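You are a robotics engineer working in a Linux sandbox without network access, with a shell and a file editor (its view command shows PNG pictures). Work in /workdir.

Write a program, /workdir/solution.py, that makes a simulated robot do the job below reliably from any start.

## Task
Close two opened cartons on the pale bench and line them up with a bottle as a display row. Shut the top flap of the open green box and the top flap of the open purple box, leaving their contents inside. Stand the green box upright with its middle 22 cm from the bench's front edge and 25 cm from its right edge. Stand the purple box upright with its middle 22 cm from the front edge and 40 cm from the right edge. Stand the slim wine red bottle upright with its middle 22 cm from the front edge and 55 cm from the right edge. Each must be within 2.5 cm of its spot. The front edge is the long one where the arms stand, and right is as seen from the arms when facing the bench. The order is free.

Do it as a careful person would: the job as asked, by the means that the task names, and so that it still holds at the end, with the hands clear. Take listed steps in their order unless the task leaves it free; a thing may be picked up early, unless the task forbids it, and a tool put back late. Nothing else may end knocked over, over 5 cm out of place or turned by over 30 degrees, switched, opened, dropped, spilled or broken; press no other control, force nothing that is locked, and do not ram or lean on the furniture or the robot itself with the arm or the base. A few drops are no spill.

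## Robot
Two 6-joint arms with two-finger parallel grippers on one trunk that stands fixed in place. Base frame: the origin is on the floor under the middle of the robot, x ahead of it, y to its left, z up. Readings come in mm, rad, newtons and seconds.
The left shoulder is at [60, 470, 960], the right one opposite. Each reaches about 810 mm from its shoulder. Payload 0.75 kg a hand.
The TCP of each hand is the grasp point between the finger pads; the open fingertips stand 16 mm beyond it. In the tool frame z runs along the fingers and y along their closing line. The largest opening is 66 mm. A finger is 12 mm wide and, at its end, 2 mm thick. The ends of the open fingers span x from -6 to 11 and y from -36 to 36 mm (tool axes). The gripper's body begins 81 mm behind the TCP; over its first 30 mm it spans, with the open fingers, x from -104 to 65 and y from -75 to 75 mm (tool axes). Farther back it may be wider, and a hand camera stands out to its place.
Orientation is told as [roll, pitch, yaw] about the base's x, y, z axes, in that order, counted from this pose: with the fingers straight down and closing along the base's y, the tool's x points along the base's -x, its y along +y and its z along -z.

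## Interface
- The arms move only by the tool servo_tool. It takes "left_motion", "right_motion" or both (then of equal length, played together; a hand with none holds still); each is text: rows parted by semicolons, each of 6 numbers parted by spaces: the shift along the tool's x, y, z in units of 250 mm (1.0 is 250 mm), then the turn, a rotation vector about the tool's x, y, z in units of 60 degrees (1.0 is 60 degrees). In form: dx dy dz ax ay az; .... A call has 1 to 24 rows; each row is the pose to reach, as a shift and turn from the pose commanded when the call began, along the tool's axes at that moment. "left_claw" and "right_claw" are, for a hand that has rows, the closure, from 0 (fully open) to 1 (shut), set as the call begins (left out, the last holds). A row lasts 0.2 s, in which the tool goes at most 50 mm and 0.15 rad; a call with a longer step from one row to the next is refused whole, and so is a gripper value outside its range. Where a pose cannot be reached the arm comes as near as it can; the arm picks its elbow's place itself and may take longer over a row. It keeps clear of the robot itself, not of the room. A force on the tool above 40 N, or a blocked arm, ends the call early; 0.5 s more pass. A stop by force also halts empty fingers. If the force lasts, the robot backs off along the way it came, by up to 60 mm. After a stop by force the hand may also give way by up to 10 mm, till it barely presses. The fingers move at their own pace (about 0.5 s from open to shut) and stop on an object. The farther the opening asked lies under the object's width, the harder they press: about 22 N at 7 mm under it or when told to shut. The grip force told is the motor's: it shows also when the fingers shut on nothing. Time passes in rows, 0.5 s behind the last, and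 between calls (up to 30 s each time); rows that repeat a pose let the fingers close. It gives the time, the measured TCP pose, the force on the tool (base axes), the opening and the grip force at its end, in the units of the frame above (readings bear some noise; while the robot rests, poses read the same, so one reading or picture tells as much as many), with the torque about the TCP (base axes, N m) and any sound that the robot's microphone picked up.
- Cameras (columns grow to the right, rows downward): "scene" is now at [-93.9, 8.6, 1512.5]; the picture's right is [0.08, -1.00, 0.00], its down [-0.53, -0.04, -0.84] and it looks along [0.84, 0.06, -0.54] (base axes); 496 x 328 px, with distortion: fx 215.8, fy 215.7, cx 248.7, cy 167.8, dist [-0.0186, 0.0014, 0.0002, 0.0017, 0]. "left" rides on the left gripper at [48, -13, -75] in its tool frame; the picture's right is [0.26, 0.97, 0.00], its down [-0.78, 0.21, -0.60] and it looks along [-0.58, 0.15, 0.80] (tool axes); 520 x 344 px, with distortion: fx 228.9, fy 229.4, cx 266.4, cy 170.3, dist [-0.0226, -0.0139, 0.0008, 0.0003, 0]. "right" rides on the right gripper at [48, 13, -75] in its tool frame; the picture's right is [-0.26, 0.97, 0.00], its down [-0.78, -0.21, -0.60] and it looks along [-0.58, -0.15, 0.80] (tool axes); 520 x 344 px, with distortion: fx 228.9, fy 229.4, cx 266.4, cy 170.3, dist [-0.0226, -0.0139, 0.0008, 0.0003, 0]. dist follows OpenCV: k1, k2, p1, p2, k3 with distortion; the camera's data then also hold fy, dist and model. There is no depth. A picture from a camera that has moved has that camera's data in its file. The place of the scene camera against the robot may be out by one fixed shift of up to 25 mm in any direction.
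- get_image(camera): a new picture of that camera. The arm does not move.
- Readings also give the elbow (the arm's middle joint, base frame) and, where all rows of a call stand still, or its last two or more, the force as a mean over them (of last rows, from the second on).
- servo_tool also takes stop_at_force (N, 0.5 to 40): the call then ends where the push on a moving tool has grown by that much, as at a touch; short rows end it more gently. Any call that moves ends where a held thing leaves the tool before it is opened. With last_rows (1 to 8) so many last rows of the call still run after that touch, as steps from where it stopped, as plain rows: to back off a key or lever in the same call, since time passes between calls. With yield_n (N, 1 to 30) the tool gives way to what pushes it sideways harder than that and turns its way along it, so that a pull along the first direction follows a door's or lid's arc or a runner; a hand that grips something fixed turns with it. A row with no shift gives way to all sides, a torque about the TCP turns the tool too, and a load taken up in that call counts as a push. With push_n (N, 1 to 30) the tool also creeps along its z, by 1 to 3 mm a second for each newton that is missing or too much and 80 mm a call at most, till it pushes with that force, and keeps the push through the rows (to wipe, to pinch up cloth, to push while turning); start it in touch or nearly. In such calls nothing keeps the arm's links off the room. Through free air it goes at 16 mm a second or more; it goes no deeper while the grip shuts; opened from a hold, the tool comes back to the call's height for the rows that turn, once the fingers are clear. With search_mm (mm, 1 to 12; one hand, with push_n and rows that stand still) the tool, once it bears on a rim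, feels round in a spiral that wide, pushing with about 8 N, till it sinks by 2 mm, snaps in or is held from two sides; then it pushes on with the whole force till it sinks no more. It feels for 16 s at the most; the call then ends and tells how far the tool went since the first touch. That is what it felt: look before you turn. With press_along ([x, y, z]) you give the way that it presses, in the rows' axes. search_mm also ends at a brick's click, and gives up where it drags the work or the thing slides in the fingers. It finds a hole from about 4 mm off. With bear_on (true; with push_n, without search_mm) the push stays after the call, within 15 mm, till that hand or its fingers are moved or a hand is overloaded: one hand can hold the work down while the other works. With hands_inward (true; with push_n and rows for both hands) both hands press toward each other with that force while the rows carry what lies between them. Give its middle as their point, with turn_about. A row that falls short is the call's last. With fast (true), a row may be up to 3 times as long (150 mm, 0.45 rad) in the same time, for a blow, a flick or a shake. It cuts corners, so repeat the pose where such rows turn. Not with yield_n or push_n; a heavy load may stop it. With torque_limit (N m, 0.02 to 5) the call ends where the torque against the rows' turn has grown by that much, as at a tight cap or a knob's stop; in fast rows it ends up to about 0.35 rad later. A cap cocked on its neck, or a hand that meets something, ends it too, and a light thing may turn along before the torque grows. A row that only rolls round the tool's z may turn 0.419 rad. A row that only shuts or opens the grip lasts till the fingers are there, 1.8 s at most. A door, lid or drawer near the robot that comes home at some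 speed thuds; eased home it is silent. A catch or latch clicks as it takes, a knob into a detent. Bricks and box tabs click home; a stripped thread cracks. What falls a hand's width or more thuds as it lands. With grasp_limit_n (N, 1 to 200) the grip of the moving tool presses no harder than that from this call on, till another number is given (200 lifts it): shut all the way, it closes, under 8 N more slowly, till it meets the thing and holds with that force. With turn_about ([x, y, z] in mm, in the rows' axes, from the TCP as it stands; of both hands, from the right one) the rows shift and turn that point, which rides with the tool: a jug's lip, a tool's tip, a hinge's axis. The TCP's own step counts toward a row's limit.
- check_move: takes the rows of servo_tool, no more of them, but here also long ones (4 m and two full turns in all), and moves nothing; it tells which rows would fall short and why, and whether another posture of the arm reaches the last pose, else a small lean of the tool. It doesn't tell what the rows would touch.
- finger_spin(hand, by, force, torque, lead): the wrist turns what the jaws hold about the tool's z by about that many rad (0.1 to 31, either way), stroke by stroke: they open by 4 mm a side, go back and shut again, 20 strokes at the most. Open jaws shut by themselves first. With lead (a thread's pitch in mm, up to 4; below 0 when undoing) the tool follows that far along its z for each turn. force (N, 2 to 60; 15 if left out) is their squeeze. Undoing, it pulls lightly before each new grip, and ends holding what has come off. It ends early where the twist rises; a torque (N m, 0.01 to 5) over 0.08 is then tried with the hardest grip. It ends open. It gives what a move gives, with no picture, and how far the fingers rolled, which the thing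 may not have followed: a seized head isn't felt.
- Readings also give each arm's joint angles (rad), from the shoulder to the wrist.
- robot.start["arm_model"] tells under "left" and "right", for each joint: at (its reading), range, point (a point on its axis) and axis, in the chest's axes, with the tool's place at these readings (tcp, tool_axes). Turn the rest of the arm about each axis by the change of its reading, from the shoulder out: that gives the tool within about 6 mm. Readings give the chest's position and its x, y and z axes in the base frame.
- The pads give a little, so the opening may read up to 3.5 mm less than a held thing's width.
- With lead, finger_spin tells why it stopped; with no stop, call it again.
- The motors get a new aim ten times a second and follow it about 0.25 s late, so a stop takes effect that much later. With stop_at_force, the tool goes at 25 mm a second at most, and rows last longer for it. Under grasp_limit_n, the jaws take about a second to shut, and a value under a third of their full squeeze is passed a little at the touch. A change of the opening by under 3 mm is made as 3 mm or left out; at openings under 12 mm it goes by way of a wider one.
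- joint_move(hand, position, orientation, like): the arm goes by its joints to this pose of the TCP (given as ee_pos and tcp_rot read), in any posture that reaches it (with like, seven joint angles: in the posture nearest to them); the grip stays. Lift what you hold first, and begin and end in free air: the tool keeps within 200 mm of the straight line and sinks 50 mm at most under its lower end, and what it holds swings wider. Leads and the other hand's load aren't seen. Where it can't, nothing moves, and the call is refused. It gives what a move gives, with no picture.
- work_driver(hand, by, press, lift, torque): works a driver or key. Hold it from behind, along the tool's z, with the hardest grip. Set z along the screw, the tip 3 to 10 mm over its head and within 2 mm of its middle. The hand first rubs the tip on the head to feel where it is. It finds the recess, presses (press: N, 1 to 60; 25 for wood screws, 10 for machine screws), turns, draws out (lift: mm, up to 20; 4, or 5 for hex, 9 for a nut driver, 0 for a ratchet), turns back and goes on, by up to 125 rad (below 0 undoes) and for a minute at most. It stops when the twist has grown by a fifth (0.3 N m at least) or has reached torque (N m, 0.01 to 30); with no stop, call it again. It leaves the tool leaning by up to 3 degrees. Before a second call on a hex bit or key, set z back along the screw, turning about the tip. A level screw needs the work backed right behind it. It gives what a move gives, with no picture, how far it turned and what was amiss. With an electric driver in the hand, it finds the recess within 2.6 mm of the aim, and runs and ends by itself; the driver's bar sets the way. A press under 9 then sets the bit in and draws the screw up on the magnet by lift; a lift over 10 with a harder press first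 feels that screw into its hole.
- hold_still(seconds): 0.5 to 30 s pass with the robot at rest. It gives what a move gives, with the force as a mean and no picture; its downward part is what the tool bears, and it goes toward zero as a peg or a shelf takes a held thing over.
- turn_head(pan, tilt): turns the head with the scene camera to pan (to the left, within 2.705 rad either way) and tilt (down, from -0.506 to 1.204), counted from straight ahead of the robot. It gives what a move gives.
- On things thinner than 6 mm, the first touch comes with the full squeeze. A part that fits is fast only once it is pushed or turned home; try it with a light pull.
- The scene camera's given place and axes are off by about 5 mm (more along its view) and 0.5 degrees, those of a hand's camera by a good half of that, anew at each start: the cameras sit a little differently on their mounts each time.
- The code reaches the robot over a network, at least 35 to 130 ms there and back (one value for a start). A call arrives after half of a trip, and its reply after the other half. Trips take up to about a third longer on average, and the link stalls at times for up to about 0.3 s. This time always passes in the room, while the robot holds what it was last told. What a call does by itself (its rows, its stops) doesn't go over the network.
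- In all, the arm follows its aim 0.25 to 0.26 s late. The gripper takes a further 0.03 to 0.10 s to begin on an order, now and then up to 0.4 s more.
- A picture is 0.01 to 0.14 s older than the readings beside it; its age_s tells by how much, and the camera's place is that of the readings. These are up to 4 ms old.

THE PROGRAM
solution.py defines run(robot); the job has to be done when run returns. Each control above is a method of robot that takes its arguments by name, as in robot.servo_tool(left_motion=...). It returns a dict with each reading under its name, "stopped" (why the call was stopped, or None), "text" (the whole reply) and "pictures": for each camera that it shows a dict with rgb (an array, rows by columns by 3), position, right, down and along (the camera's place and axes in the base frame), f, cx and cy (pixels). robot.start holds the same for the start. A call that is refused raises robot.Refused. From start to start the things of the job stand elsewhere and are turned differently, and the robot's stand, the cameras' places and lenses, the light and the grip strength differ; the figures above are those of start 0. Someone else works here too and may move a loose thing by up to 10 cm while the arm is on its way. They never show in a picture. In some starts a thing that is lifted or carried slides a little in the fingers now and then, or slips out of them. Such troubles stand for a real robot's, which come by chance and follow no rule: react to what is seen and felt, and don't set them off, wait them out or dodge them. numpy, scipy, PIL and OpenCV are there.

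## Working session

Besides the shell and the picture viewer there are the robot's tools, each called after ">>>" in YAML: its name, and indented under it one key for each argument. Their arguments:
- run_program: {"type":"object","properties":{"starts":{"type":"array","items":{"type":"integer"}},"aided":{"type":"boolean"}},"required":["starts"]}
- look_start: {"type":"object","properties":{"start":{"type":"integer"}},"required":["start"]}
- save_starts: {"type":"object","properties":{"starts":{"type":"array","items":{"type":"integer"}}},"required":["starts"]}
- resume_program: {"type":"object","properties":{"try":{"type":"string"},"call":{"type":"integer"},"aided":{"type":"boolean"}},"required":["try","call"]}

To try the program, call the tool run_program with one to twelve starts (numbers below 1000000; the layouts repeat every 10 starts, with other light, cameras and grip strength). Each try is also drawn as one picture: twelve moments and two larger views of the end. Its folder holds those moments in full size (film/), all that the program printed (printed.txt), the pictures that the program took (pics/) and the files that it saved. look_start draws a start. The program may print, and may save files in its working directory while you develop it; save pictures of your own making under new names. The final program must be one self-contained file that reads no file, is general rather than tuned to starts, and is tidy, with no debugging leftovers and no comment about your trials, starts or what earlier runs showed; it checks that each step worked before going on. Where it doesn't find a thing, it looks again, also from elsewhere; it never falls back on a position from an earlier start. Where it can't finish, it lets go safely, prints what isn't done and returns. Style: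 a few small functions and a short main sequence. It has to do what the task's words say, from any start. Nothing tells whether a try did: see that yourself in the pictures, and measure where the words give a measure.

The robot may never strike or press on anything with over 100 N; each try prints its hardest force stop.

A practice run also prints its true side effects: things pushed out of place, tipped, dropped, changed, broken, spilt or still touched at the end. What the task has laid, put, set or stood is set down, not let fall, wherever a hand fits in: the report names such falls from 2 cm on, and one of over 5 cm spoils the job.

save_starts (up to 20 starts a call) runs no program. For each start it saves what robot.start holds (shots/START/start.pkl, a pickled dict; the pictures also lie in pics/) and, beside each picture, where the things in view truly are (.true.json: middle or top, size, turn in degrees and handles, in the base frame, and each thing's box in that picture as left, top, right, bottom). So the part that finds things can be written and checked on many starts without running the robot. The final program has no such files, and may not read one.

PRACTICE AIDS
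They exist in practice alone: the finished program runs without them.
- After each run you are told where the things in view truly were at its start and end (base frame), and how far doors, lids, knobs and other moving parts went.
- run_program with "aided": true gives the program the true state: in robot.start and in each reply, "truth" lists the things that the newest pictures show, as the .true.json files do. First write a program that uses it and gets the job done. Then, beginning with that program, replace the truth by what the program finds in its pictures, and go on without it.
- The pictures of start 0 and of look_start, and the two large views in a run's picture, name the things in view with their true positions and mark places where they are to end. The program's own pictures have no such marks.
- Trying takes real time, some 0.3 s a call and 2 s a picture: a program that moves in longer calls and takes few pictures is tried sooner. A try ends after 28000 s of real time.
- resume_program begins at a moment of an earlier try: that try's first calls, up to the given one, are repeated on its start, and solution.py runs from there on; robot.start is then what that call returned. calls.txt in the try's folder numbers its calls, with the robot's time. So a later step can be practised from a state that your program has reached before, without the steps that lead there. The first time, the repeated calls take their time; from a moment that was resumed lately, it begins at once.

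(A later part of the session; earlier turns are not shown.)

```bash
cd /workdir/dev && sed -n 1,480p sol.py
```

```text
"""Shut two cartons and stand them in a row with a bottle.

Lengths are in mm, angles in rad. Places are in the base frame as the scene camera sees it; each
arm learns from its own camera how its readings differ from that. A hand pose is
(x, y, z, heading, pitch) of the fingers, with the hand camera on top.
"""
import heapq
import itertools
from dataclasses import dataclass, replace

import cv2
import numpy as np
from scipy.optimize import least_squares
from scipy.spatial import ConvexHull
from scipy.spatial.transform import Rotation

DEG = np.pi / 180
BENCH_Z = 860.0
PARKING = [(220, 100), (110, 100), (220, 720), (100, 760), (90, 280), (90, 480)]
TOLERANCE = 14.0            # a thing farther than this from its spot is moved
GRIP_PITCH = 15 * DEG
CARRY_HEIGHT = 16.0
GRIP_FORCE = 16.0           # N; a carton is crushed by much more
MAX_STEPS = 24


class Trouble(Exception):
    """A step did not go as planned; the hand withdraws and the job is planned anew."""


# ------------------------------------------------------------------ the things

@dataclass(frozen=True)
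class Thing:
    name: str
    size: tuple             # depth, width between the fingers, height
    grip: float             # height at which it is gripped
    spot: tuple             # its goal, from the bench's front and right edges
    lid: float = 0.0        # a box's shut lid is at least this many times as bright as its front
    is_open: bool = False   # a box's flap is hinged on the box's +y side
    pose: tuple = None      # x, y, yaw

    @property
    def is_box(self):
        return self.lid > 0


THINGS = [Thing("green box", (56.4, 42.1, 152.3), 112, (220, 250), lid=3.8, is_open=True),
          Thing("purple box", (76.0, 53.7, 213.5), 155, (220, 400), lid=1.15, is_open=True),
          Thing("bottle", (49.0, 49.0, 255.0), 150, (220, 550))]
BOTTLE_PROFILE = [(19, 0), (24.2, 7), (24.4, 184), (21.8, 200), (15.5, 216)]    # radius, height
BOTTLE_REDNESS = [(165, 0.3), (170, 4), (205, 4), (220, -1.5)]                  # height, weight


def flat_turn(angle):
    c, s = np.cos(angle), np.sin(angle)
    return np.array([[c, -s, 0], [s, c, 0], [0, 0, 1]])


def to_world(points, pose):
    """Points of something that stands on the bench at pose (x, y, yaw), in the base frame."""
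    return np.asarray(points) @ flat_turn(pose[2]).T + [pose[0], pose[1], BENCH_Z]


def to_local(points, pose):
    return (np.asarray(points) - [pose[0], pose[1], BENCH_Z]) @ flat_turn(pose[2])


def grid(*axes):
    return np.array(list(itertools.product(*axes)), float)


def vertices(thing):
    depth, width, height = thing.size
    if thing.is_box:
        return grid((-depth / 2, depth / 2), (-width / 2, width / 2), (0, height))
    return np.array([(r * np.cos(a), r * np.sin(a), z) for r, z in BOTTLE_PROFILE
                     for a in np.arange(24) * np.pi / 12])


def edge_samples(points):
    """Points along the edges of a convex solid, with their directions and both faces' normals."""
    hull, rows = ConvexHull(points), []
    normals = hull.equations[:, :3]
    for (i, k), j in np.ndenumerate(hull.neighbors):
        if i < j and normals[i] @ normals[j] < 0.99999:
            a, b = points[np.delete(hull.simplices[i], k)]
            length = np.linalg.norm(b - a)
            rows += [np.r_[p, (b - a) / length, normals[i], normals[j]]
                     for p in np.linspace(a, b, int(length / 6) + 3)[1:-1]]
    return np.split(np.array(rows), 4, axis=1)


EDGES = {thing.name: edge_samples(vertices(thing)) for thing in THINGS}


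def outline(thing, eye):
    """The edges that can be seen from eye: points, directions and, on the silhouette, the way out."""
    points, directions, first, second = EDGES[thing.name]
    sight = to_local(eye, thing.pose) - points
    a, b = ((sight * normal).sum(1) / np.linalg.norm(sight, axis=1) for normal in (first, second))
    # A glossy face seen at a grazing angle mirrors the bench; the collar hides the bottle's far shoulder.
    rim = (a * b < 0) & (np.maximum(a, b) > 0.16 if thing.is_box else points[:, 2] < points[:, 2].max() - 1)
    seen = rim | ((a > 0) & (b > 0) & ((first * second).sum(1) < 0.5))
    return points[seen], directions[seen], ((first + second) * rim[:, None])[seen]


def segments(*lines):
    """Edges, in the form of an outline, along lines given as (start, end, number of points)."""
    points = [np.linspace(a, b, n) for a, b, n in lines]
    steps = np.vstack([np.gradient(p, axis=0) for p in points])
    return np.vstack(points), steps / np.linalg.norm(steps, axis=1)[:, None], 0 * steps


BENCH_EDGES = segments(((0, 15, 0), (0, 900, 0), 70), ((15, 0, 0), (480, 0, 0), 40))


# ------------------------------------------------------------------ seeing

class View:
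    """A picture, white-balanced on the bench, with its camera and the pixels the robot hides."""

    def __init__(self, picture, axes=None, eye=None):
        self.lens = picture
        self.axes = np.array([picture[k] for k in ("right", "down", "along")]).T if axes is None else axes
        self.eye = np.array(picture["position"], float) if eye is None else eye
        self.image = cv2.GaussianBlur(np.float32(picture["rgb"]), (0, 0), 0.8)
        self.hidden = np.zeros(self.image.shape[:2], np.uint8)
        pixels = self.project(grid(range(340, 660, 8), range(-380, 500, 8), [BENCH_Z]))
        colours = sample(self.image, pixels[self.shows(pixels)])
        order = np.argsort(colours.sum(1))
        self.image /= colours[order[int(0.7 * len(order)):int(0.95 * len(order))]].mean(0)

    def project(self, points, axes=None, eye=None):
        p = (points - (self.eye if eye is None else eye)) @ (self.axes if axes is None else axes)
        depth = np.maximum(p[..., 2], 0.2 * np.hypot(p[..., 0], p[..., 1]) + 1e-6)
        x, y = p[..., 0] / depth, p[..., 1] / depth
        (k1, k2, p1, p2, k3), r = self.lens["dist"], np.minimum(x * x + y * y, 2.8)
        radial = 1 + r * (k1 + r * (k2 + r * k3))
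        u = x * radial + 2 * p1 * x * y + p2 * (r + 2 * x * x)
        v = y * radial + 2 * p2 * x * y + p1 * (r + 2 * y * y)
        return np.stack([self.lens["f"] * u + self.lens["cx"], self.lens["fy"] * v + self.lens["cy"]], -1)

    def shows(self, pixels):
        inside = ((pixels > 2) & (pixels < np.array(self.hidden.shape[::-1]) - 3)).all(-1)
        return inside & (sample(self.hidden, pixels) == 0)

    def covered(self, points):
        """Mask of the pixels that the points' convex hull covers."""
        corners = cv2.convexHull(np.int32(np.rint(self.project(points))).reshape(-1, 2))
        return cv2.fillConvexPoly(np.zeros_like(self.hidden), corners, 1) > 0

    def find_edges(self, edges, pose, reach):
        """For each point of an outline: the nearest edge in the picture, its normal and a weight."""
        pixels, onward, outward = (self.project(to_world(edges[0] + step, pose)) for step in (0, *edges[1:]))
        normals = (onward - pixels)[:, ::-1] * [1, -1]
        normals /= np.linalg.norm(normals, axis=1)[:, None] + 1e-9
        paler_side = ((outward - pixels) * normals).sum(1)[:, None]
        steps = np.arange(-reach - 1, reach + 1.01, 0.5)
        across = np.float32(pixels[:, None] + normals[:, None] * steps[:, None])
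        profile = cv2.remap(self.image, across, None, cv2.INTER_CUBIC, borderMode=cv2.BORDER_REPLICATE)
        change = profile[:, 2:] - profile[:, :-2]
        slope, ceiling = np.linalg.norm(change, axis=2), np.where(change[:, 1:-1].sum(2) * paler_side < 0, 0.07, 0.25)
        before, at, after, steps = slope[:, :-2], slope[:, 1:-1], slope[:, 2:], steps[2:-2]
        peaks = (at >= before) & (at > after) & self.shows(across[:, 2:-2])
        score = peaks * np.minimum(at, ceiling) * np.exp(-0.75 * (steps / reach) ** 2)
        best = np.arange(len(pixels)), score.argmax(1)
        fine = np.clip((before - after)[best] / ((before - 2 * at + after)[best] - 1e-9), -1, 1) / 4
        weights = np.clip((score[best] - 0.03) / 0.12, 0, 1) * self.shows(pixels)
        return pixels + normals * (steps[best[1]] + fine)[:, None], normals, weights

    def evidence(self, thing):
        """Per pixel: +1 where it has the thing's colour, negative where it shows bare bench."""
        smooth = cv2.GaussianBlur(self.image, (0, 0), 0.8)
        r, g, b = np.moveaxis(np.log(smooth + 0.05), 2, 0)
        if thing.name == "green box":
            hue = np.minimum((g - np.maximum(r, b) - 0.02) / 0.06, (-0.45 - g) / 0.2)
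        elif thing.name == "purple box":
            hue = np.minimum((np.minimum(r, b) - g - 0.08) / 0.12, (0.5 - r + b) / 0.15)
        else:
            hue = np.minimum((r - g - 0.1 - 2 * np.abs(b - g)) / 0.2, (-0.3 - r) / 0.2)
        hue = np.clip(hue, 0, 1)
        bare = np.clip((smooth.min(2) - 0.6) / 0.2, 0, 1) * (1 - hue)
        return np.float32(hue - 0.4 * bare)


def sample(image, pixels):
    columns = np.clip(np.rint(pixels[..., 0]), 0, image.shape[1] - 1).astype(int)
    rows = np.clip(np.rint(pixels[..., 1]), 0, image.shape[0] - 1).astype(int)
    return image[rows, columns]


def search(view, thing, places):
    """Where among places (x, y) the standing thing covers most of its colour, and how much."""
    yaw = thing.pose[2] if thing.pose else 0.0
    spread = 0.35 if thing.is_box else 0.2
    body = grid((-spread, spread), (-spread, 0, spread), np.linspace(0.02, 0.98, 16)) * thing.size
    weights = np.ones(len(body)) if thing.is_box else np.interp(body[:, 2], *zip(*BOTTLE_REDNESS))
    pixels = view.project(to_world(body, (0, 0, yaw)) + np.c_[places, np.zeros(len(places))][:, None])
    scores = (sample(view.evidence(thing), pixels) * view.shows(pixels) * weights).mean(1)
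    best = places[scores.argmax()]
    good = (scores >= scores.max() - 0.02) & (np.linalg.norm(places - best, axis=1) < 30)
    return replace(thing, pose=(*places[good].mean(0), yaw)), scores.max()


def align(view, parts, reaches, camera_play=(0,) * 6, pivot=None, guess=()):
    """Fit edge models, and the view's camera, to the picture.

    parts holds (edges as a function of pose, pose, play of the pose); a play is the expected
    error, 0 for what is fixed. Gives the poses and, for each, the share of its edges that match.
    """
    axes, eye = view.axes, view.eye
    pivot = eye if pivot is None else pivot
    play = np.r_[camera_play, np.ravel([part[2] for part in parts])]
    starts, free = np.array([part[1] for part in parts], float), play > 0

    def unpack(x):
        change = np.zeros(len(play))
        change[free] = x * play[free]
        turn = Rotation.from_rotvec(change[3:6]).as_matrix()
        return turn @ axes, pivot + change[:3] + turn @ (eye - pivot), starts + change[6:].reshape(-1, 3)

    def misses(x):
        *camera, poses = unpack(x)
        points = np.vstack([to_world(m[0], pose) for m, pose in zip(models, poses)])
        return ((view.project(points, *camera) - found) * normals).sum(1)

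    x = np.r_[guess, np.zeros(len(play) - len(guess))][free]
    view.axes, view.eye, poses = unpack(x)
    for reach in reaches:
        models = [part[0](pose) for part, pose in zip(parts, poses)]
        nearest = [view.find_edges(model, pose, reach) for model, pose in zip(models, poses)]
        found, normals, weights = map(np.concatenate, zip(*nearest))
        for scale in (reach, reach / 2):
            trust = np.sqrt(weights) / (1 + (misses(x) / scale) ** 2) / (reach / 2)
            x = least_squares(lambda x: np.r_[trust * misses(x), x], x, max_nfev=3).x
        view.axes, view.eye, poses = unpack(x)
    cuts = np.cumsum([len(m[0]) for m in models])[:-1]
    hits = np.split((weights > 0) * np.exp(-(misses(x) / 1.5) ** 2), cuts)
    shown = [view.shows(view.project(to_world(m[0], pose))) for m, pose in zip(models, poses)]
    return [tuple(pose) for pose in poses], [h.sum() / max(s.sum(), 20) for h, s in zip(hits, shown)]


def colour_guesses(view, things, play, pivot):
    """Corrections of the camera, in units of play, that put the things' outlines round their colours."""
    guesses, scores = np.random.default_rng(0).normal(size=(8000, 6)), 0
    shifts, turns = (guesses * play)[:, None, :3], Rotation.from_rotvec((guesses * play)[:, 3:]).as_matrix()
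    for thing in things:
        points, _, outward = (column[::3] for column in outline(thing, view.eye))
        evidence = view.evidence(thing)
        for width in (3, 9):
            inner, outer = (view.project((to_world(points + side * outward, thing.pose) - pivot - shifts) @ turns + pivot)
                            for side in (-width, width))
            contrast = sample(evidence, inner) - sample(evidence, outer)
            scores += (contrast * view.shows(inner) * view.shows(outer)).sum(1)
    return guesses[np.argsort(-scores)[:12]]


def as_part(view, thing, shift, turn):
    play = (shift, shift, turn * DEG * thing.is_box)
    return lambda pose: outline(replace(thing, pose=pose), view.eye), thing.pose, play


def find_bench(view):
    """Pose of the bench's front right corner, from where the pale top ends."""
    pale = np.clip(view.image.min(2), 0.5, 0.85)
    xs, ys = np.arange(120, 700, 4), np.arange(-800, 400, 4)
    plane = grid(xs, ys, [0]).reshape(len(xs), len(ys), 3)
    options = []
    for yaw in np.arange(-12, 13) * DEG:
        top = sample(pale, view.project(to_world(plane, (0, 0, yaw))))
        front = np.median((top[4:] - top[:-4])[:90, ys > -250], axis=1)
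        i = front.argmax() + 2
        right = np.median((top[:, 4:] - top[:, :-4])[i + 4:i + 60, :160], axis=0)
        corner = to_world([xs[i], ys[right.argmax() + 2], 0], (0, 0, yaw))
        sharpness = (top[i + 1] - top[i - 1])[ys > -250].mean()
        options.append((sharpness, min(front.max(), right.max()), (*corner[:2], yaw)))
    _, contrast, pose = max(options)
    if contrast < 0.08:
        raise Trouble("the bench's edges are not seen")
    return pose


def find_thing(view, thing, bench):
    """The thing where it stands on the front of the bench, or None."""
    places = to_world(grid(range(20, 380, 6), range(20, 1000, 6), [0]), bench)[:, :2]
    thing, score = search(view, thing, places)
    if score < 0.3:
        return None
    x, y, yaw = thing.pose
    fits = []
    for turn in (0, -15, 15, -30, 30) if thing.is_box else (0,):
        guess = replace(thing, pose=(x, y, yaw + turn * DEG))
        (pose,), (match,) = align(view, [as_part(view, guess, 20, 10)], (5, 3, 2, 2))
        fits.append((match - 0.1 * abs(pose[2] - yaw), pose))
    match, pose = max(fits)
    return replace(thing, pose=pose) if match > 0.45 else None


def mouth_shows(view, box):
    """Whether the dark inside of the box is seen where its lid, or the lid's free corner, belongs."""
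    depth, width, height = box.size
    span = np.linspace(-0.4, 0.4, 12)
    patches = (grid(span * depth, span * width, [height]),
               grid([-depth / 2], span[:5] * width, [height + 2, height + 3]),
               grid([-depth / 2], span * width, height - np.arange(5, 30, 4)))
    lid, corner, face = (np.percentile(sample(view.image, view.project(to_world(p, box.pose))).mean(1), 30)
                         for p in patches)
    return bool(min(lid, corner) < box.lid * face)


# ------------------------------------------------------------------ the arms

UPPER_ARM, FOREARM, HAND = np.array([60.0, 0, 300]), 300.0, 200.0
MAX_REACH = 572.0           # shoulder to wrist; beyond it joint friction reads like a collision
JOINT_LOW = np.array([-2.0, -1.6, 0.3, -2.9, 0.25, -2.9])
JOINT_HIGH = np.array([2.0, 1.15, 2.95, 2.9, 2.05, 2.9])
BIAS_SPREAD = np.r_[np.array([0.6, 0.5, 0.6, 2, 2.5, 2.5]) * DEG, 18, 18, 3]
BIAS_DRIFT = np.r_[np.array([0.15, 0.15, 0.15, 0.4, 0.4, 0.4]) * DEG, 3, 3, 2]
SIGHT_NOISE = np.repeat([0.7, 0.4 * DEG], 3)
# Balls (x, y, z, radius in the tool's frame) that cover a shut finger and the rest of the hand.
FINGER_BALLS = np.array([(4, 2, 10, 6), (4, 5, -6, 9), (3, 9, -24, 14), (3, 17, -52, 22)], float)
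HAND_BALLS = np.array([(x, y, -100, 25) for x in (-15, 15) for y in (-54, -18, 18, 54)]
                      + [(48, -13, -95, 22), (48, 13, -95, 22), (-48, 0, -115, 26), (-80, 0, -108, 32),
                         (0, 0, -145, 42), (0, 0, -200, 52)], float)
# Edges of the open finger on the tool's +y side: its end, its lower and its upper rim.
FINGER_RIMS = [((7.5, 33, 15.3), (-0.3, 33, 15.3), 5), ((-3.5, 33, 4.8), (-14.3, 33, -48), 16),
               ((11.5, 33.6, 5.5), (16.3, 42.6, -17), 12)]
FINGER_EDGES = segments(*[(np.multiply(a, m), np.multiply(b, m), n)
                          for a, b, n in FINGER_RIMS for m in ((1, 1, 1), (1, -1, 1))])
FINGER_HULL = np.array([(11, 32, 16), (-1.3, 33, 15.3), (-15.7, 33, -55), (-20, 33, -74), (0, 75, -70),
                        (24, 57, -50), (17, 43.8, -20)])


def tool_axes(poses):
    poses = np.atleast_2d(poses)
    return Rotation.from_euler("ZYZ", np.c_[poses[:, 3], poses[:, 4] + np.pi / 2, np.full(len(poses), np.pi)])


def between(poses, step):
    """Poses at most step apart along the straight lines through the given ones."""
    path = [np.asarray(poses[0], float)]
    for a, b in zip(poses, poses[1:]):
        length = np.linalg.norm(np.subtract(b, a) * [1, 1, 1, HAND, HAND])
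        path += list(np.linspace(a, b, int(length / step) + 2)[1:])


class JointLag:
    """Learns how far each soft joint rests from its command, by direction of travel, reach and load."""

    def __init__(self):
        self.direction = np.zeros(6)
        self.weights = np.outer([0.003, 0, 0.007, 0.004, 0.004, 0.004], [0, 1, 0, 0, 0])
        self.weights[1] = -0.019, 0.017, -0.022, 0.006, -0.010
        self.cover = np.tile(np.diag([0.006, 0.002, 0.005, 0.002, 0.005]) ** 2, (6, 1, 1))

    @staticmethod
    def features(q, direction, load):
        reach = (60 * np.cos(q[1]) + 300 * np.sin(q[1]) + FOREARM * np.sin(q[1] + q[2])) / 400 - 1
        return np.c_[np.ones(6), direction, np.full(6, reach), reach * direction, np.full(6, load * (reach + 1))]

    def command(self, start, path, load):
        """Joint commands that make the joints follow path."""
        commands = []
        for q in path:
            moving = np.abs(q - start) > 0.002
            self.direction = np.where(moving, np.sign(q - start), self.direction)
            start = np.where(moving, q, start)
            commands.append(q + (self.weights * self.features(q, self.direction, load)).sum(1))
        return np.array(commands)

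    def learn(self, command, before, after, load):
        """A Kalman step for each joint that has moved."""
        for j, f in enumerate(self.features(after, self.direction, load)):
            if abs(after[j] - before[j]) > 0.003:
                self.cover[j, 0, 0] += 0.001 ** 2
                miss = command[j] - after[j] - self.weights[j] @ f
                gain = self.cover[j] @ f / (f @ self.cover[j] @ f + 0.002 ** 2 + (miss / 2) ** 2)
                self.weights[j] += gain * np.clip(miss, -0.015, 0.015)
                self.cover[j] -= np.outer(gain, f @ self.cover[j])


class Arm:
    def __init__(self, robot, side):
        self.robot, self.side, self.reply = robot, side, robot.start
        sign = 1.0 if side == "right" else -1.0
        self.signs = np.array([sign, 1, 1, sign, 1, sign])
        self.shoulder = np.array([60, -470 * sign, 960])
        self.rest = np.array([330, -380 * sign, 1230, 0, GRIP_PITCH])
        self.bias, self.offset = np.zeros(6), np.zeros(3)       # true joints and place against the read ones
        self.cover, self.calibrated = np.diag(BIAS_SPREAD) ** 2, False
        self.lag, self.loaded, self.mount = JointLag(), False, None
        self.commanded = self.forward(self.joints())

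    def read(self, name):
        return np.array(self.reply[f"{self.side}_{name}"], float)

    def joints(self):
        return np.delete(self.read("joint angles"), 2) * self.signs

    def read_axes(self):
        return Rotation.from_euler("xyz", self.read("tcp_rot")) * Rotation.from_euler("y", np.pi)

    def pose(self):
        place, axes = self.true_frame()
        x, y, z = axes.apply([0, 0, 1])
        return np.r_[place, np.arctan2(y, x), -np.arcsin(z)]

    def true_frame(self, change=0):
        place, axes = self.forward(self.joints() + self.bias + change)
        return place + self.offset, axes

    def calibrate(self, place, axes):
        """A Kalman step on the joints' bias and the frame's offset, from a sighted pose of the hand."""
        here, turned = self.true_frame()
        frames = [(place, axes), *map(self.true_frame, np.eye(6) * 1e-4)]
        miss, *slopes = [np.r_[p - here, (a * turned.inv()).as_rotvec()] for p, a in frames]
        jacobian = np.c_[np.transpose(slopes) / 1e-4, np.eye(6, 3)]
        self.cover += np.diag(BIAS_DRIFT) ** 2
        gain = self.cover @ jacobian.T @ np.linalg.inv(jacobian @ self.cover @ jacobian.T + np.diag(SIGHT_NOISE) ** 2)
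        self.cover -= gain @ jacobian @ self.cover
        self.bias, self.offset = np.split(np.r_[self.bias, self.offset] + gain @ miss, [6])
        self.calibrated = True

    def forward(self, q):
        upper = Rotation.from_euler("ZY", q[:2])
        fore = upper * Rotation.from_euler("Y", q[2])
        tool = fore * Rotation.from_euler("ZYZ", q[3:])
        return self.shoulder + upper.apply(UPPER_ARM) + fore.apply([0, 0, FOREARM]) + tool.apply([0, 0, HAND]), tool

    def inverse(self, poses):
        """Joint angles, elbow places and shoulder-to-wrist distances for the poses."""
        tool = tool_axes(poses)
        wrist = poses[:, :3] - self.offset - tool.apply([0, 0, HAND]) - self.shoulder
        reach, upper = np.linalg.norm(wrist, axis=1), np.linalg.norm(UPPER_ARM)
        swing, slant = np.arctan2(wrist[:, 1], wrist[:, 0]), np.arccos(wrist[:, 2] / reach)
        a, b = (np.arccos(np.clip((near ** 2 + reach ** 2 - far ** 2) / (2 * near * reach), -1, 1))
                for near, far in ((upper, FOREARM), (FOREARM, upper)))
        lift = slant - a - np.arctan2(UPPER_ARM[0], UPPER_ARM[2])
        fore = Rotation.from_euler("ZY", np.c_[swing, slant + b])
        q = np.c_[swing, lift, slant + b - lift, (fore.inv() * tool).as_euler("ZYZ")]
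        return q - self.bias, self.shoulder + self.offset + wrist - fore.apply([0, 0, FOREARM]), reach

    def reaches(self, poses, slack=0.0):
        q, _, reach = self.inverse(poses)
        return (reach.max() < MAX_REACH + slack and ((q > JOINT_LOW) & (q < JOINT_HIGH)).all()
                and np.abs(np.diff(q, axis=0)).max(initial=0) < 0.4)

    def balls(self, poses, opening):
        """Balls (x, y, z, radius) that cover hand and arm at each of the poses."""
        finger = FINGER_BALLS + [0, opening / 2, 0, 0]
        hand = np.vstack([finger, finger * [1, -1, 1, 1], HAND_BALLS])
        centres = poses[:, None, :3] + np.einsum("nij,kj->nki", tool_axes(poses).as_matrix(), hand[:, :3])
        elbow = self.inverse(poses)[1]
        links = np.vstack([np.linspace(elbow, end, 9) for end in (centres[:, -1], self.shoulder + 0 * elbow)])
        return np.vstack([np.c_[centres.reshape(-1, 3), np.tile(hand[:, 3], len(poses))],
                          np.c_[links.reshape(-1, 3), np.full(18 * len(poses), 42)]])

    def send(self, commands, claw=None):
        """Play joint commands as rows of servo_tool, split so that no row is too long."""
        targets = [self.commanded]
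        for place, axes in map(self.forward, commands):
            last, last_axes = targets[-1]
            turn = (last_axes.inv() * axes).as_rotvec()
            count = int(max(np.linalg.norm(place - last) / 45, np.linalg.norm(turn) / 0.13)) + 1
            targets += [(last + (place - last) * t, last_axes * Rotation.from_rotvec(turn * t))
                        for t in np.arange(1, count + 1) / count]
        for first in range(1, len(targets), 24):
            part, (origin, axes) = targets[first:first + 24], self.commanded
            rows = [np.r_[axes.inv().apply(p - origin) / 250, (axes.inv() * a).as_rotvec() / (60 * DEG)]
                    for p, a in part]
            order = {f"{self.side}_motion": "; ".join(" ".join(f"{v:.5f}" for v in row) for row in rows)}
            if claw is not None:
                order.update({f"{self.side}_claw": claw, "grasp_limit_n": GRIP_FORCE})
            self.reply, self.commanded = self.robot.servo_tool(**order), part[-1]
            if self.reply["stopped"] or "out of reach" in self.reply["text"]:
                reason = self.reply["stopped"] or "a pose was out of reach"
                self.anchor()
                raise Trouble(f"{self.side} arm: {reason}")
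```

```bash
cd /workdir/dev && sed -n 480,960p sol.py
```

```text
                raise Trouble(f"{self.side} arm: {reason}")

    def anchor(self):
        """After a call has ended early, command the pose that the arm is in."""
        self.commanded, self.lag.direction = (self.read("ee_pos"), self.read_axes()), np.zeros(6)
        try:
            self.reply = self.robot.joint_move(hand=self.side, position=self.read("ee_pos").tolist(),
                                               orientation=self.read("tcp_rot").tolist(),
                                               like=self.read("joint angles").tolist())
        except self.robot.Refused:
            pass

    def follow(self, path, claw=None, free=True):
        before = self.joints()
        commands = self.lag.command(before, np.vstack([path, path[-1:]]), self.loaded)
        self.send(commands, claw)
        if free:
            self.lag.learn(commands[-1], before, self.joints(), self.loaded)

    def move(self, *poses, speed=130, claw=None, free=True):
        """Go through the poses in straight lines; free tells that nothing is to be touched."""
        path = between([self.pose(), *poses], speed * 0.2)[1:]
        if self.inverse(path)[2].max() > MAX_REACH + 22:
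            raise Trouble(f"{self.side} arm: too far to reach")
        self.follow(self.inverse(path)[0], claw, free)

    def unfold(self):
        """Swing from the start posture to the rest pose."""
        self.follow(np.linspace(self.joints(), self.inverse(self.rest[None])[0][0], 20)[1:], claw=0)

    def set_claw(self, closure):
        """Open or shut the fingers while the joints sit unstrained where they are."""
        self.lag.direction = np.zeros(6)
        self.follow(np.tile(self.joints(), (5, 1)), claw=closure, free=False)


# ------------------------------------------------------------------ keeping track

class World:
    """What is known of the bench and the things, and the looking that keeps it true."""

    def __init__(self, robot):
        self.robot = robot
        self.arms = [Arm(robot, "right"), Arm(robot, "left")]
        self.things = {thing.name: thing for thing in THINGS}
        self.bench = self.last_survey = None
        self.head_shift, self.head_twist = np.zeros(3), np.eye(3)

    def picture(self, camera):
        return self.robot.get_image(camera=camera)["pictures"][camera]

    def scene_view(self):
        view = View(self.picture("scene"))
        view.axes, view.eye = self.head_twist @ view.axes, view.eye + self.head_shift
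        return view

    def measure_bench(self, view):
        """Find the bench, and the scene camera's height over it from the things' known sizes."""
        (bench,), _ = align(view, [(lambda _: BENCH_EDGES, find_bench(view), (20, 20, 2 * DEG))], (3, 2))
        things = [find_thing(view, thing, bench) for thing in self.things.values()]
        if None in things:
            raise Trouble("not all three things are seen standing")
        axes, eye = view.axes, view.eye
        parts = [(lambda _: BENCH_EDGES, bench, (40, 40, 2 * DEG))] + [as_part(view, t, 40, 5) for t in things]
        poses, _ = align(view, parts, (3, 3, 2, 2, 2), (0, 0, 16, 0.4 * DEG, 0.4 * DEG, 0))
        self.bench, self.head_shift, self.head_twist = poses[0], view.eye - eye, view.axes @ axes.T

    def survey(self):
        """Find all things with the scene camera, from other head angles too if need be."""
        for pan, tilt in ((-0.1, 0.72), (0.2, 0.62), (-0.35, 0.8)):
            self.robot.turn_head(pan=pan, tilt=tilt)
            view = self.last_survey = self.scene_view()
            try:
                if self.bench is None:
                    self.measure_bench(view)
                found = {name: find_thing(view, thing, self.bench) for name, thing in self.things.items()}
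                self.things.update({name: thing for name, thing in found.items() if thing})
                missing = [name for name, thing in found.items() if not thing]
                if not missing:
                    return
                reason = f"not seen standing: {', '.join(missing)}"
            except Trouble as trouble:
                reason = str(trouble)
        raise Trouble(reason)

    def check_unmoved(self, held=None):
        """Raise if a thing's colour and bare bench have changed places since the last survey."""
        view = self.scene_view()
        for name, thing in self.things.items():
            then, now = self.last_survey.evidence(thing), view.evidence(thing)
            corners = to_world(vertices(thing), thing.pose)
            around = corners[:, None] + grid((-110, 110), (-110, 110), [0])
            coloured = view.covered(corners) & (then > 0.7)
            swapped = (coloured & (now < -0.1)) | (view.covered(around) & (then < -0.3) & (now > 0.9))
            if name != held and swapped.sum() > 0.12 * coloured.sum():
                raise Trouble(f"the {name} has been moved")

    def hand_view(self, arm):
        """A hand camera's picture. The camera's mount is measured against the fingers while they are open."""
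        view = View(self.picture(arm.side))
        if arm.loaded:
            view.axes, view.eye = arm.mount
        else:
            read_axes = arm.read_axes().as_matrix()
            view.axes, view.eye = read_axes.T @ view.axes, (view.eye - arm.read("ee_pos")) @ read_axes + [0, 0, BENCH_Z]
            align(view, [(lambda _: FINGER_EDGES, (0, 0, 0), (0, 0, 0))], (25, 18, 12, 8, 5, 3, 2),
                  (3, 3, 3, 0.3 * DEG, 0.3 * DEG, 0.3 * DEG))
            for mirror in (1, -1):
                view.hidden[view.covered(FINGER_HULL * [1, mirror, 1] + [0, 0, BENCH_Z])] = 1
            view.hidden, arm.mount = cv2.dilate(view.hidden, np.ones((9, 9), np.uint8)), (view.axes, view.eye)
        place, axes = arm.true_frame()
        view.axes, view.eye = axes.as_matrix() @ view.axes, place + axes.apply(view.eye - [0, 0, BENCH_Z])
        return view

    def register(self, view, thing, pivot, play):
        """Fit a hand's view to a thing and its surroundings from several guesses, and keep the best."""
        axes, eye, fits = view.axes, view.eye, []
        parts = [as_part(view, thing, 0, 3), (lambda _: BENCH_EDGES, self.bench, (3, 3, 0))]
        parts += [as_part(view, other, 2, 2) for other in self.things.values() if other is not thing]
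        for guess in [np.zeros(6), *colour_guesses(view, self.things.values(), play, pivot)]:
            view.axes, view.eye = axes, eye
            poses, matches = align(view, parts, (14, 10, 7, 5, 3, 2, 2), play, pivot, guess)
            fits.append((2 * matches[0] + sum(matches), matches[0], poses[0], view.axes, view.eye))
        _, match, pose, view.axes, view.eye = max(fits, key=lambda fit: fit[0])
        return match, pose

    def sight(self, arm, name, play=(6, 6, 4, 1.2 * DEG, 1.2 * DEG, 1.2 * DEG)):
        """Measure with the hand's camera how the hand truly stands to a thing in front of it."""
        view, thing, (tcp, tool) = self.hand_view(arm), self.things[name], arm.true_frame()
        axes, eye, pivot = view.axes, view.eye, tcp
        if not arm.calibrated:
            pivot, play = tcp - tool.apply([0, 0, HAND]), (20, 20, 5, 3 * DEG, 3 * DEG, 3 * DEG)
        match, pose = self.register(view, thing, pivot, play)
        change = Rotation.from_matrix(view.axes @ axes.T)
        place = view.eye + change.apply(tcp - eye)
        if match < (0.55 if thing.is_box else 0.45) or (arm.calibrated and np.linalg.norm(place - tcp) > 22):
            raise Trouble(f"the {arm.side} hand does not see the {name} where it stood")
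        arm.calibrate(place, change * tool)
        self.things[name] = replace(thing, pose=pose)
        for other in self.arms:
            if not other.calibrated:
                other.offset = arm.offset * [1, 1, 0]
        return view

    def inspect(self, arm, name):
        """Sight a thing from above its top, and see how its flap stands."""
        view, thing = self.sight(arm, name), self.things[name]
        if thing.is_box:
            self.things[name] = replace(thing, is_open=mouth_shows(view, thing))
        return self.things[name]

    def on_bench(self, spot):
        return tuple(to_world([*spot, 0], self.bench)[:2])

    def undone(self, things):
        return ([f"the {t.name} is not shut" for t in things.values() if t.is_open]
                + [f"the {t.name} is not at its spot" for t in things.values()
                   if not t.pose or distance(t.pose, self.on_bench(t.spot)) > TOLERANCE])


def distance(a, b):
    return np.hypot(a[0] - b[0], a[1] - b[1])


# ------------------------------------------------------------------ planning

def gaps(balls, thing):
    """Distance of each ball from a standing thing, its open flap or pump head included."""
    depth, width, height = thing.size
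    blocks = [((0, 0, height / 2), (depth / 2, width / 2 + 1, height / 2))]
    if thing.is_open:
        blocks.append(((0, 0.65 * width, height + 26), (depth / 2, 0.35 * width, 26)))
    elif not thing.is_box:
        blocks.append(((0, 0, height - 8), (33, 33, 8)))
    local = to_local(balls[:, :3], thing.pose)
    return np.min([np.linalg.norm(np.maximum(np.abs(local - middle) - half, 0), axis=1)
                   for middle, half in blocks], axis=0) - balls[:, 3]


def is_clear(arm, poses, obstacles, margin, opening=66):
    path = between(poses, 15)
    if not arm.reaches(path, 12 - min(margin, 12)):
        return False
    balls = arm.balls(path, opening)
    return all(gaps(balls, thing).min() > margin for thing in obstacles)


def stations(thing, heading):
    """Hand poses on the way to a thing: to look at it, just in front of it, and around it."""
    depth, _, height = thing.size
    ahead = np.array([np.cos(heading), np.sin(heading)])
    return [np.r_[thing.pose[:2] - ahead * back, BENCH_Z + z, heading, GRIP_PITCH]
            for back, z in ((depth / 2 + 75, min(height + 20, 235)), (depth / 2 + 32, thing.grip),
                            (4 * thing.is_box, thing.grip))]


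def way_in(arm, look, things, margin):
    """A clear way from the arm's rest to a pose, or None."""
    behind = look - np.r_[50 * np.cos(look[3]), 50 * np.sin(look[3]), 0, 0, 0]
    for room in (margin + 30, margin + 15, margin):
        for via in ([], *([np.r_[p[:2], z, p[3:]]] for z in (1140, 1210) for p in (behind, look))):
            if is_clear(arm, [arm.rest, *via, look], things, room):
                return [*via, look]
    return None


def grip_headings(thing):
    if not thing.is_box:
        return np.array([0, -15, 15, -30, 30, -45, 45, -60, 60]) * DEG
    square = (thing.pose[2] + np.pi / 2) % np.pi - np.pi / 2
    return square + np.array([0, 6, -6, 11, -11, 15, -15] if thing.size[1] < 50 else [0, 4, -4]) * DEG


def carry_routes(world, start, goal):
    """Ways over the bench from start to goal, as lists of places in between."""
    (u0, v0, _), (u1, v1, _) = to_local([[*start[:2], 0], [*goal[:2], 0]], world.bench)
    lead = np.clip(v1 - v0, -100, 100) * 0.4
    routes = [[], [(u0, v1)], [(u1, v0)]]
    routes += [[(lane, v0 + cut), (lane, v1 - cut)] for lane in (115, 65) for cut in (lead, 0)]
    return [[world.on_bench(spot) for spot in route] for route in routes]


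def plan_carry(world, arm, things, name, goal, margin, headings=None):
    """Poses with which the arm takes a thing to goal, as (way in, poses while carried), or None."""
    thing, others = things[name], [t for t in things.values() if t.name != name]

    def access(there, heading):
        poses = stations(there, heading)
        return is_clear(arm, poses, others, margin) and way_in(arm, poses[0], others + [there], margin)

    for heading in grip_headings(thing) if headings is None else headings:
        way = access(thing, heading)
        if way:
            break
    else:
        return None
    lift = [0, 0, CARRY_HEIGHT, 0, 0]
    first = stations(thing, heading)[2] + lift
    for final in world.bench[2] + np.array([0, 6, -6, 12, -12] + [22, -22, 32, -32] * (not thing.is_box)) * DEG:
        placed = replace(thing, pose=(*goal, final))
        last = stations(placed, final)[2] + lift
        for route in carry_routes(world, thing.pose, goal) if access(placed, final) else []:
            poses = np.linspace(first, last, len(route) + 2)
            poses[1:-1, :2] = np.reshape(route, (-1, 2))
            path = between(poses, 15)
            ends = (thing.size[0] - thing.size[1]) / 2 * np.c_[np.cos(path[:, 3]), np.sin(path[:, 3])]
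            load = np.array([(*p, BENCH_Z + 50, 0.6 * thing.size[1]) for s in (-1, 1) for p in path[:, :2] + s * ends])
            if all(gaps(load, t).min() > margin + 8 for t in others) and is_clear(arm, poses, others, margin):
                return way, poses
    return None


def plan_shut(arm, things, name, margin):
    """Poses with which a fingertip folds a flap over, as (way in, poses of the stroke), or None."""
    box, others = things[name], [t for t in things.values() if t.name != name]
    depth, width, height = box.size
    square = grip_headings(box)[0]
    front = -np.sign(np.cos(square - box.pose[2]))
    stroke = [(front * (depth / 2 + 35), width / 2 + 55, 10), (front * 8, width / 2 + 55, 5),
              (front * 8, width / 2 + 22, 0.5 * width), (front * 8, 0, 0.55 * width),
              (front * 8, 13 - width / 2, 18)]
    tips = to_world(np.add(stroke, [0, 0, height]), box.pose)
    look = stations(box, square)[0]
    way = way_in(arm, look, things.values(), margin)
    for turn, pitch in itertools.product((0, 15, -15), (40, 30)) if way else ():
        poses = np.c_[tips, np.tile([square + turn * DEG, pitch * DEG], (len(tips), 1))]
        poses[:, :3] -= tool_axes(poses).apply([0, 0, 16])
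        around = [look, *poses, poses[-1] - [0, 0, 25, 0, 0], poses[-1] + [0, 0, 25, 0, 0], look]
        if arm.reaches(poses, -2 * margin) and is_clear(arm, around, others, margin, opening=0):
            return way, poses
    return None


def possible_steps(world, things, margin):
    """Each step that can be done now, as (arm, name, goal or None to shut, way in), and its outcome."""
    for name, thing in things.items():
        goals = [None] * int(thing.is_open) + [world.on_bench(spot) for spot in [thing.spot, *PARKING]]
        for goal in goals:
            if goal and distance(goal, thing.pose) <= TOLERANCE:
                continue
            if goal and any(distance(goal, t.pose) < 75 for t in things.values() if t is not thing):
                continue
            yield name, goal


def next_step(world, margin):
    """First of the fewest steps that finish the job: (arm, name, goal or None to shut it, way in)."""
    queue, tried, count = [], set(), itertools.count()

    def expand(things, depth, first):
        for name, goal in possible_steps(world, things, margin):
            change = {"pose": (*goal, world.bench[2])} if goal else {"is_open": False}
            after = {**things, name: replace(things[name], **change)}
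            heapq.heappush(queue, (depth + 1.2 * len(world.undone(after)), next(count),
                                   depth, things, name, goal, after, first))

    expand(world.things, 1, None)
    for _ in range(600):
        if not queue:
            break
        _, _, depth, things, name, goal, after, first = heapq.heappop(queue)
        if tuple(after.values()) in tried:
            continue
        for arm in sorted(world.arms, key=lambda a: distance(a.shoulder, goal or things[name].pose)):
            plan = plan_carry(world, arm, things, name, goal, margin) if goal else plan_shut(arm, things, name, margin)
            if plan:
                step = first or (arm, name, goal, plan[0])
                if not world.undone(after):
                    return step
                tried.add(tuple(after.values()))
                expand(after, depth + 1, step)
                break
    return None


# ------------------------------------------------------------------ doing

def press_down(arm, pose):
    """Lower the hand slowly toward pose and on, till what is under it stops it."""
    arm.move(pose + [0, 0, 4, 0, 0], speed=15, free=False)
    for beyond in (6, 13, 20, 26):
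        if arm.read("ft_force")[2] > 12:
            return
        height = arm.pose()[2]
        path = np.linspace(pose - [0, 0, beyond - 6, 0, 0], pose - [0, 0, beyond, 0, 0], 3)
        arm.follow(arm.inverse(path)[0], free=False)
        if height - 1.5 < arm.pose()[2] < pose[2] + 6 and beyond > 6:
            return


def shut(world, arm, name):
    look = arm.pose()
    plan = plan_shut(arm, world.things, name, 10) or plan_shut(arm, world.things, name, 4)
    if not plan:
        raise Trouble(f"no room to shut the {name}")
    stroke = plan[1]
    arm.move(stroke[0], speed=80, claw=1)
    arm.move(stroke[1], speed=60)
    world.check_unmoved()
    for pose in stroke[2:]:
        arm.move(pose, speed=35)
    press_down(arm, stroke[-1] - [0, 0, 18, 0, 0])
    arm.move(stroke[-1] + [0, 0, 18, 0, 0], speed=50)
    arm.move(look, speed=80)
    arm.set_claw(0)
    if world.inspect(arm, name).is_open:
        raise Trouble(f"the flap of the {name} is still up")


def take(world, arm, name, heading):
    thing = world.things[name]
    _, near, around = stations(thing, heading)
    arm.move(near + (near - around) * 0.4, near, speed=60)
    world.sight(arm, name, (3, 3, 0, 0.5 * DEG, 0, 0.5 * DEG))
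    for pose in np.linspace(near, around, 5)[[1, 2, 4]]:
        arm.move(pose, speed=35)
    arm.set_claw(1)
    if not thing.size[1] - 14 < arm.read("opening") < thing.size[1] + 6:
        raise Trouble(f"the {name} is not in the fingers")
    arm.loaded = True


def set_down(arm, pose):
    press_down(arm, pose)
    arm.loaded = False
    arm.set_claw(1)
    arm.set_claw(0)


def carry(world, arm, name, goal):
    plan = plan_carry(world, arm, world.things, name, goal, 10) or plan_carry(world, arm, world.things, name, goal, 4)
    if not plan:
        raise Trouble(f"no room to move the {name}")
    poses = plan[1]
    take(world, arm, name, poses[0][3])
    try:
        world.hand_view(arm)
        arm.move(poses[0], speed=30)
        world.check_unmoved(held=name)
        world.hand_view(arm)
        for pose in between(poses, 65)[1:]:
            arm.move(pose, speed=60)
            world.hand_view(arm)
        set_down(arm, poses[-1] - [0, 0, CARRY_HEIGHT, 0, 0])
    finally:
        x, y, _, heading, _ = arm.pose()
        world.things[name] = replace(world.things[name], pose=(x, y, heading))
    look, near, _ = stations(world.things[name], heading)
    arm.move(np.r_[near[:2], arm.pose()[2:]], speed=40)
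    arm.move(look, speed=80)


def withdraw(world, arm, name):
    """Set down what the hand holds, back away from the things and return to rest."""
    if arm.loaded:
        set_down(arm, np.r_[arm.pose()[:2], BENCH_Z + world.things[name].grip, arm.pose()[3:]])
    here = arm.pose()
    back = np.r_[-np.cos(here[3]), -np.sin(here[3]), 0, 0, 0]
    if here[4] > 24 * DEG:
        here = here + [0, 0, 30, 0, 0]
        arm.move(here, speed=40)
    elif arm.read("opening") < 60:
        arm.set_claw(0)
    for margin, length in itertools.product((12, 0), (0, 50, 90, 130)):
        way = way_in(arm, here + back * length, world.things.values(), margin)
        if way:
            break
    else:
        length, way = 90, [np.r_[(here + back * 90)[:2], 1210, here[3:]], here + back * 90]
    if length:
        arm.move(way[-1], speed=40)
    arm.move(*way[-2::-1], arm.rest, claw=0)


def do_step(world, arm, name, goal, way):
    try:
        arm.move(*way, claw=0)
        world.check_unmoved()
        thing = world.inspect(arm, name)
        if goal:
            carry(world, arm, name, goal)
        elif thing.is_open:
            shut(world, arm, name)
    except Trouble as trouble:
        print(f"Trying again: {trouble}")
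    for attempt in range(3):
        try:
            return withdraw(world, arm, name)
        except Trouble:
            if attempt == 2:
                raise


def run(robot):
    world = World(robot)
    try:
        for arm in world.arms:
            arm.unfold()
        world.survey()
        for _ in range(MAX_STEPS):
            if not world.undone(world.things):
                break
            step = next_step(world, 12) or next_step(world, 5)
            if not step:
                raise Trouble("no safe way to go on")
            do_step(world, *step)
            world.survey()
    except (Trouble, robot.Refused) as trouble:
        print(f"Stopped: {trouble}")
    print("; ".join(world.undone(world.things)) or "Both boxes are shut and the row stands.")
```

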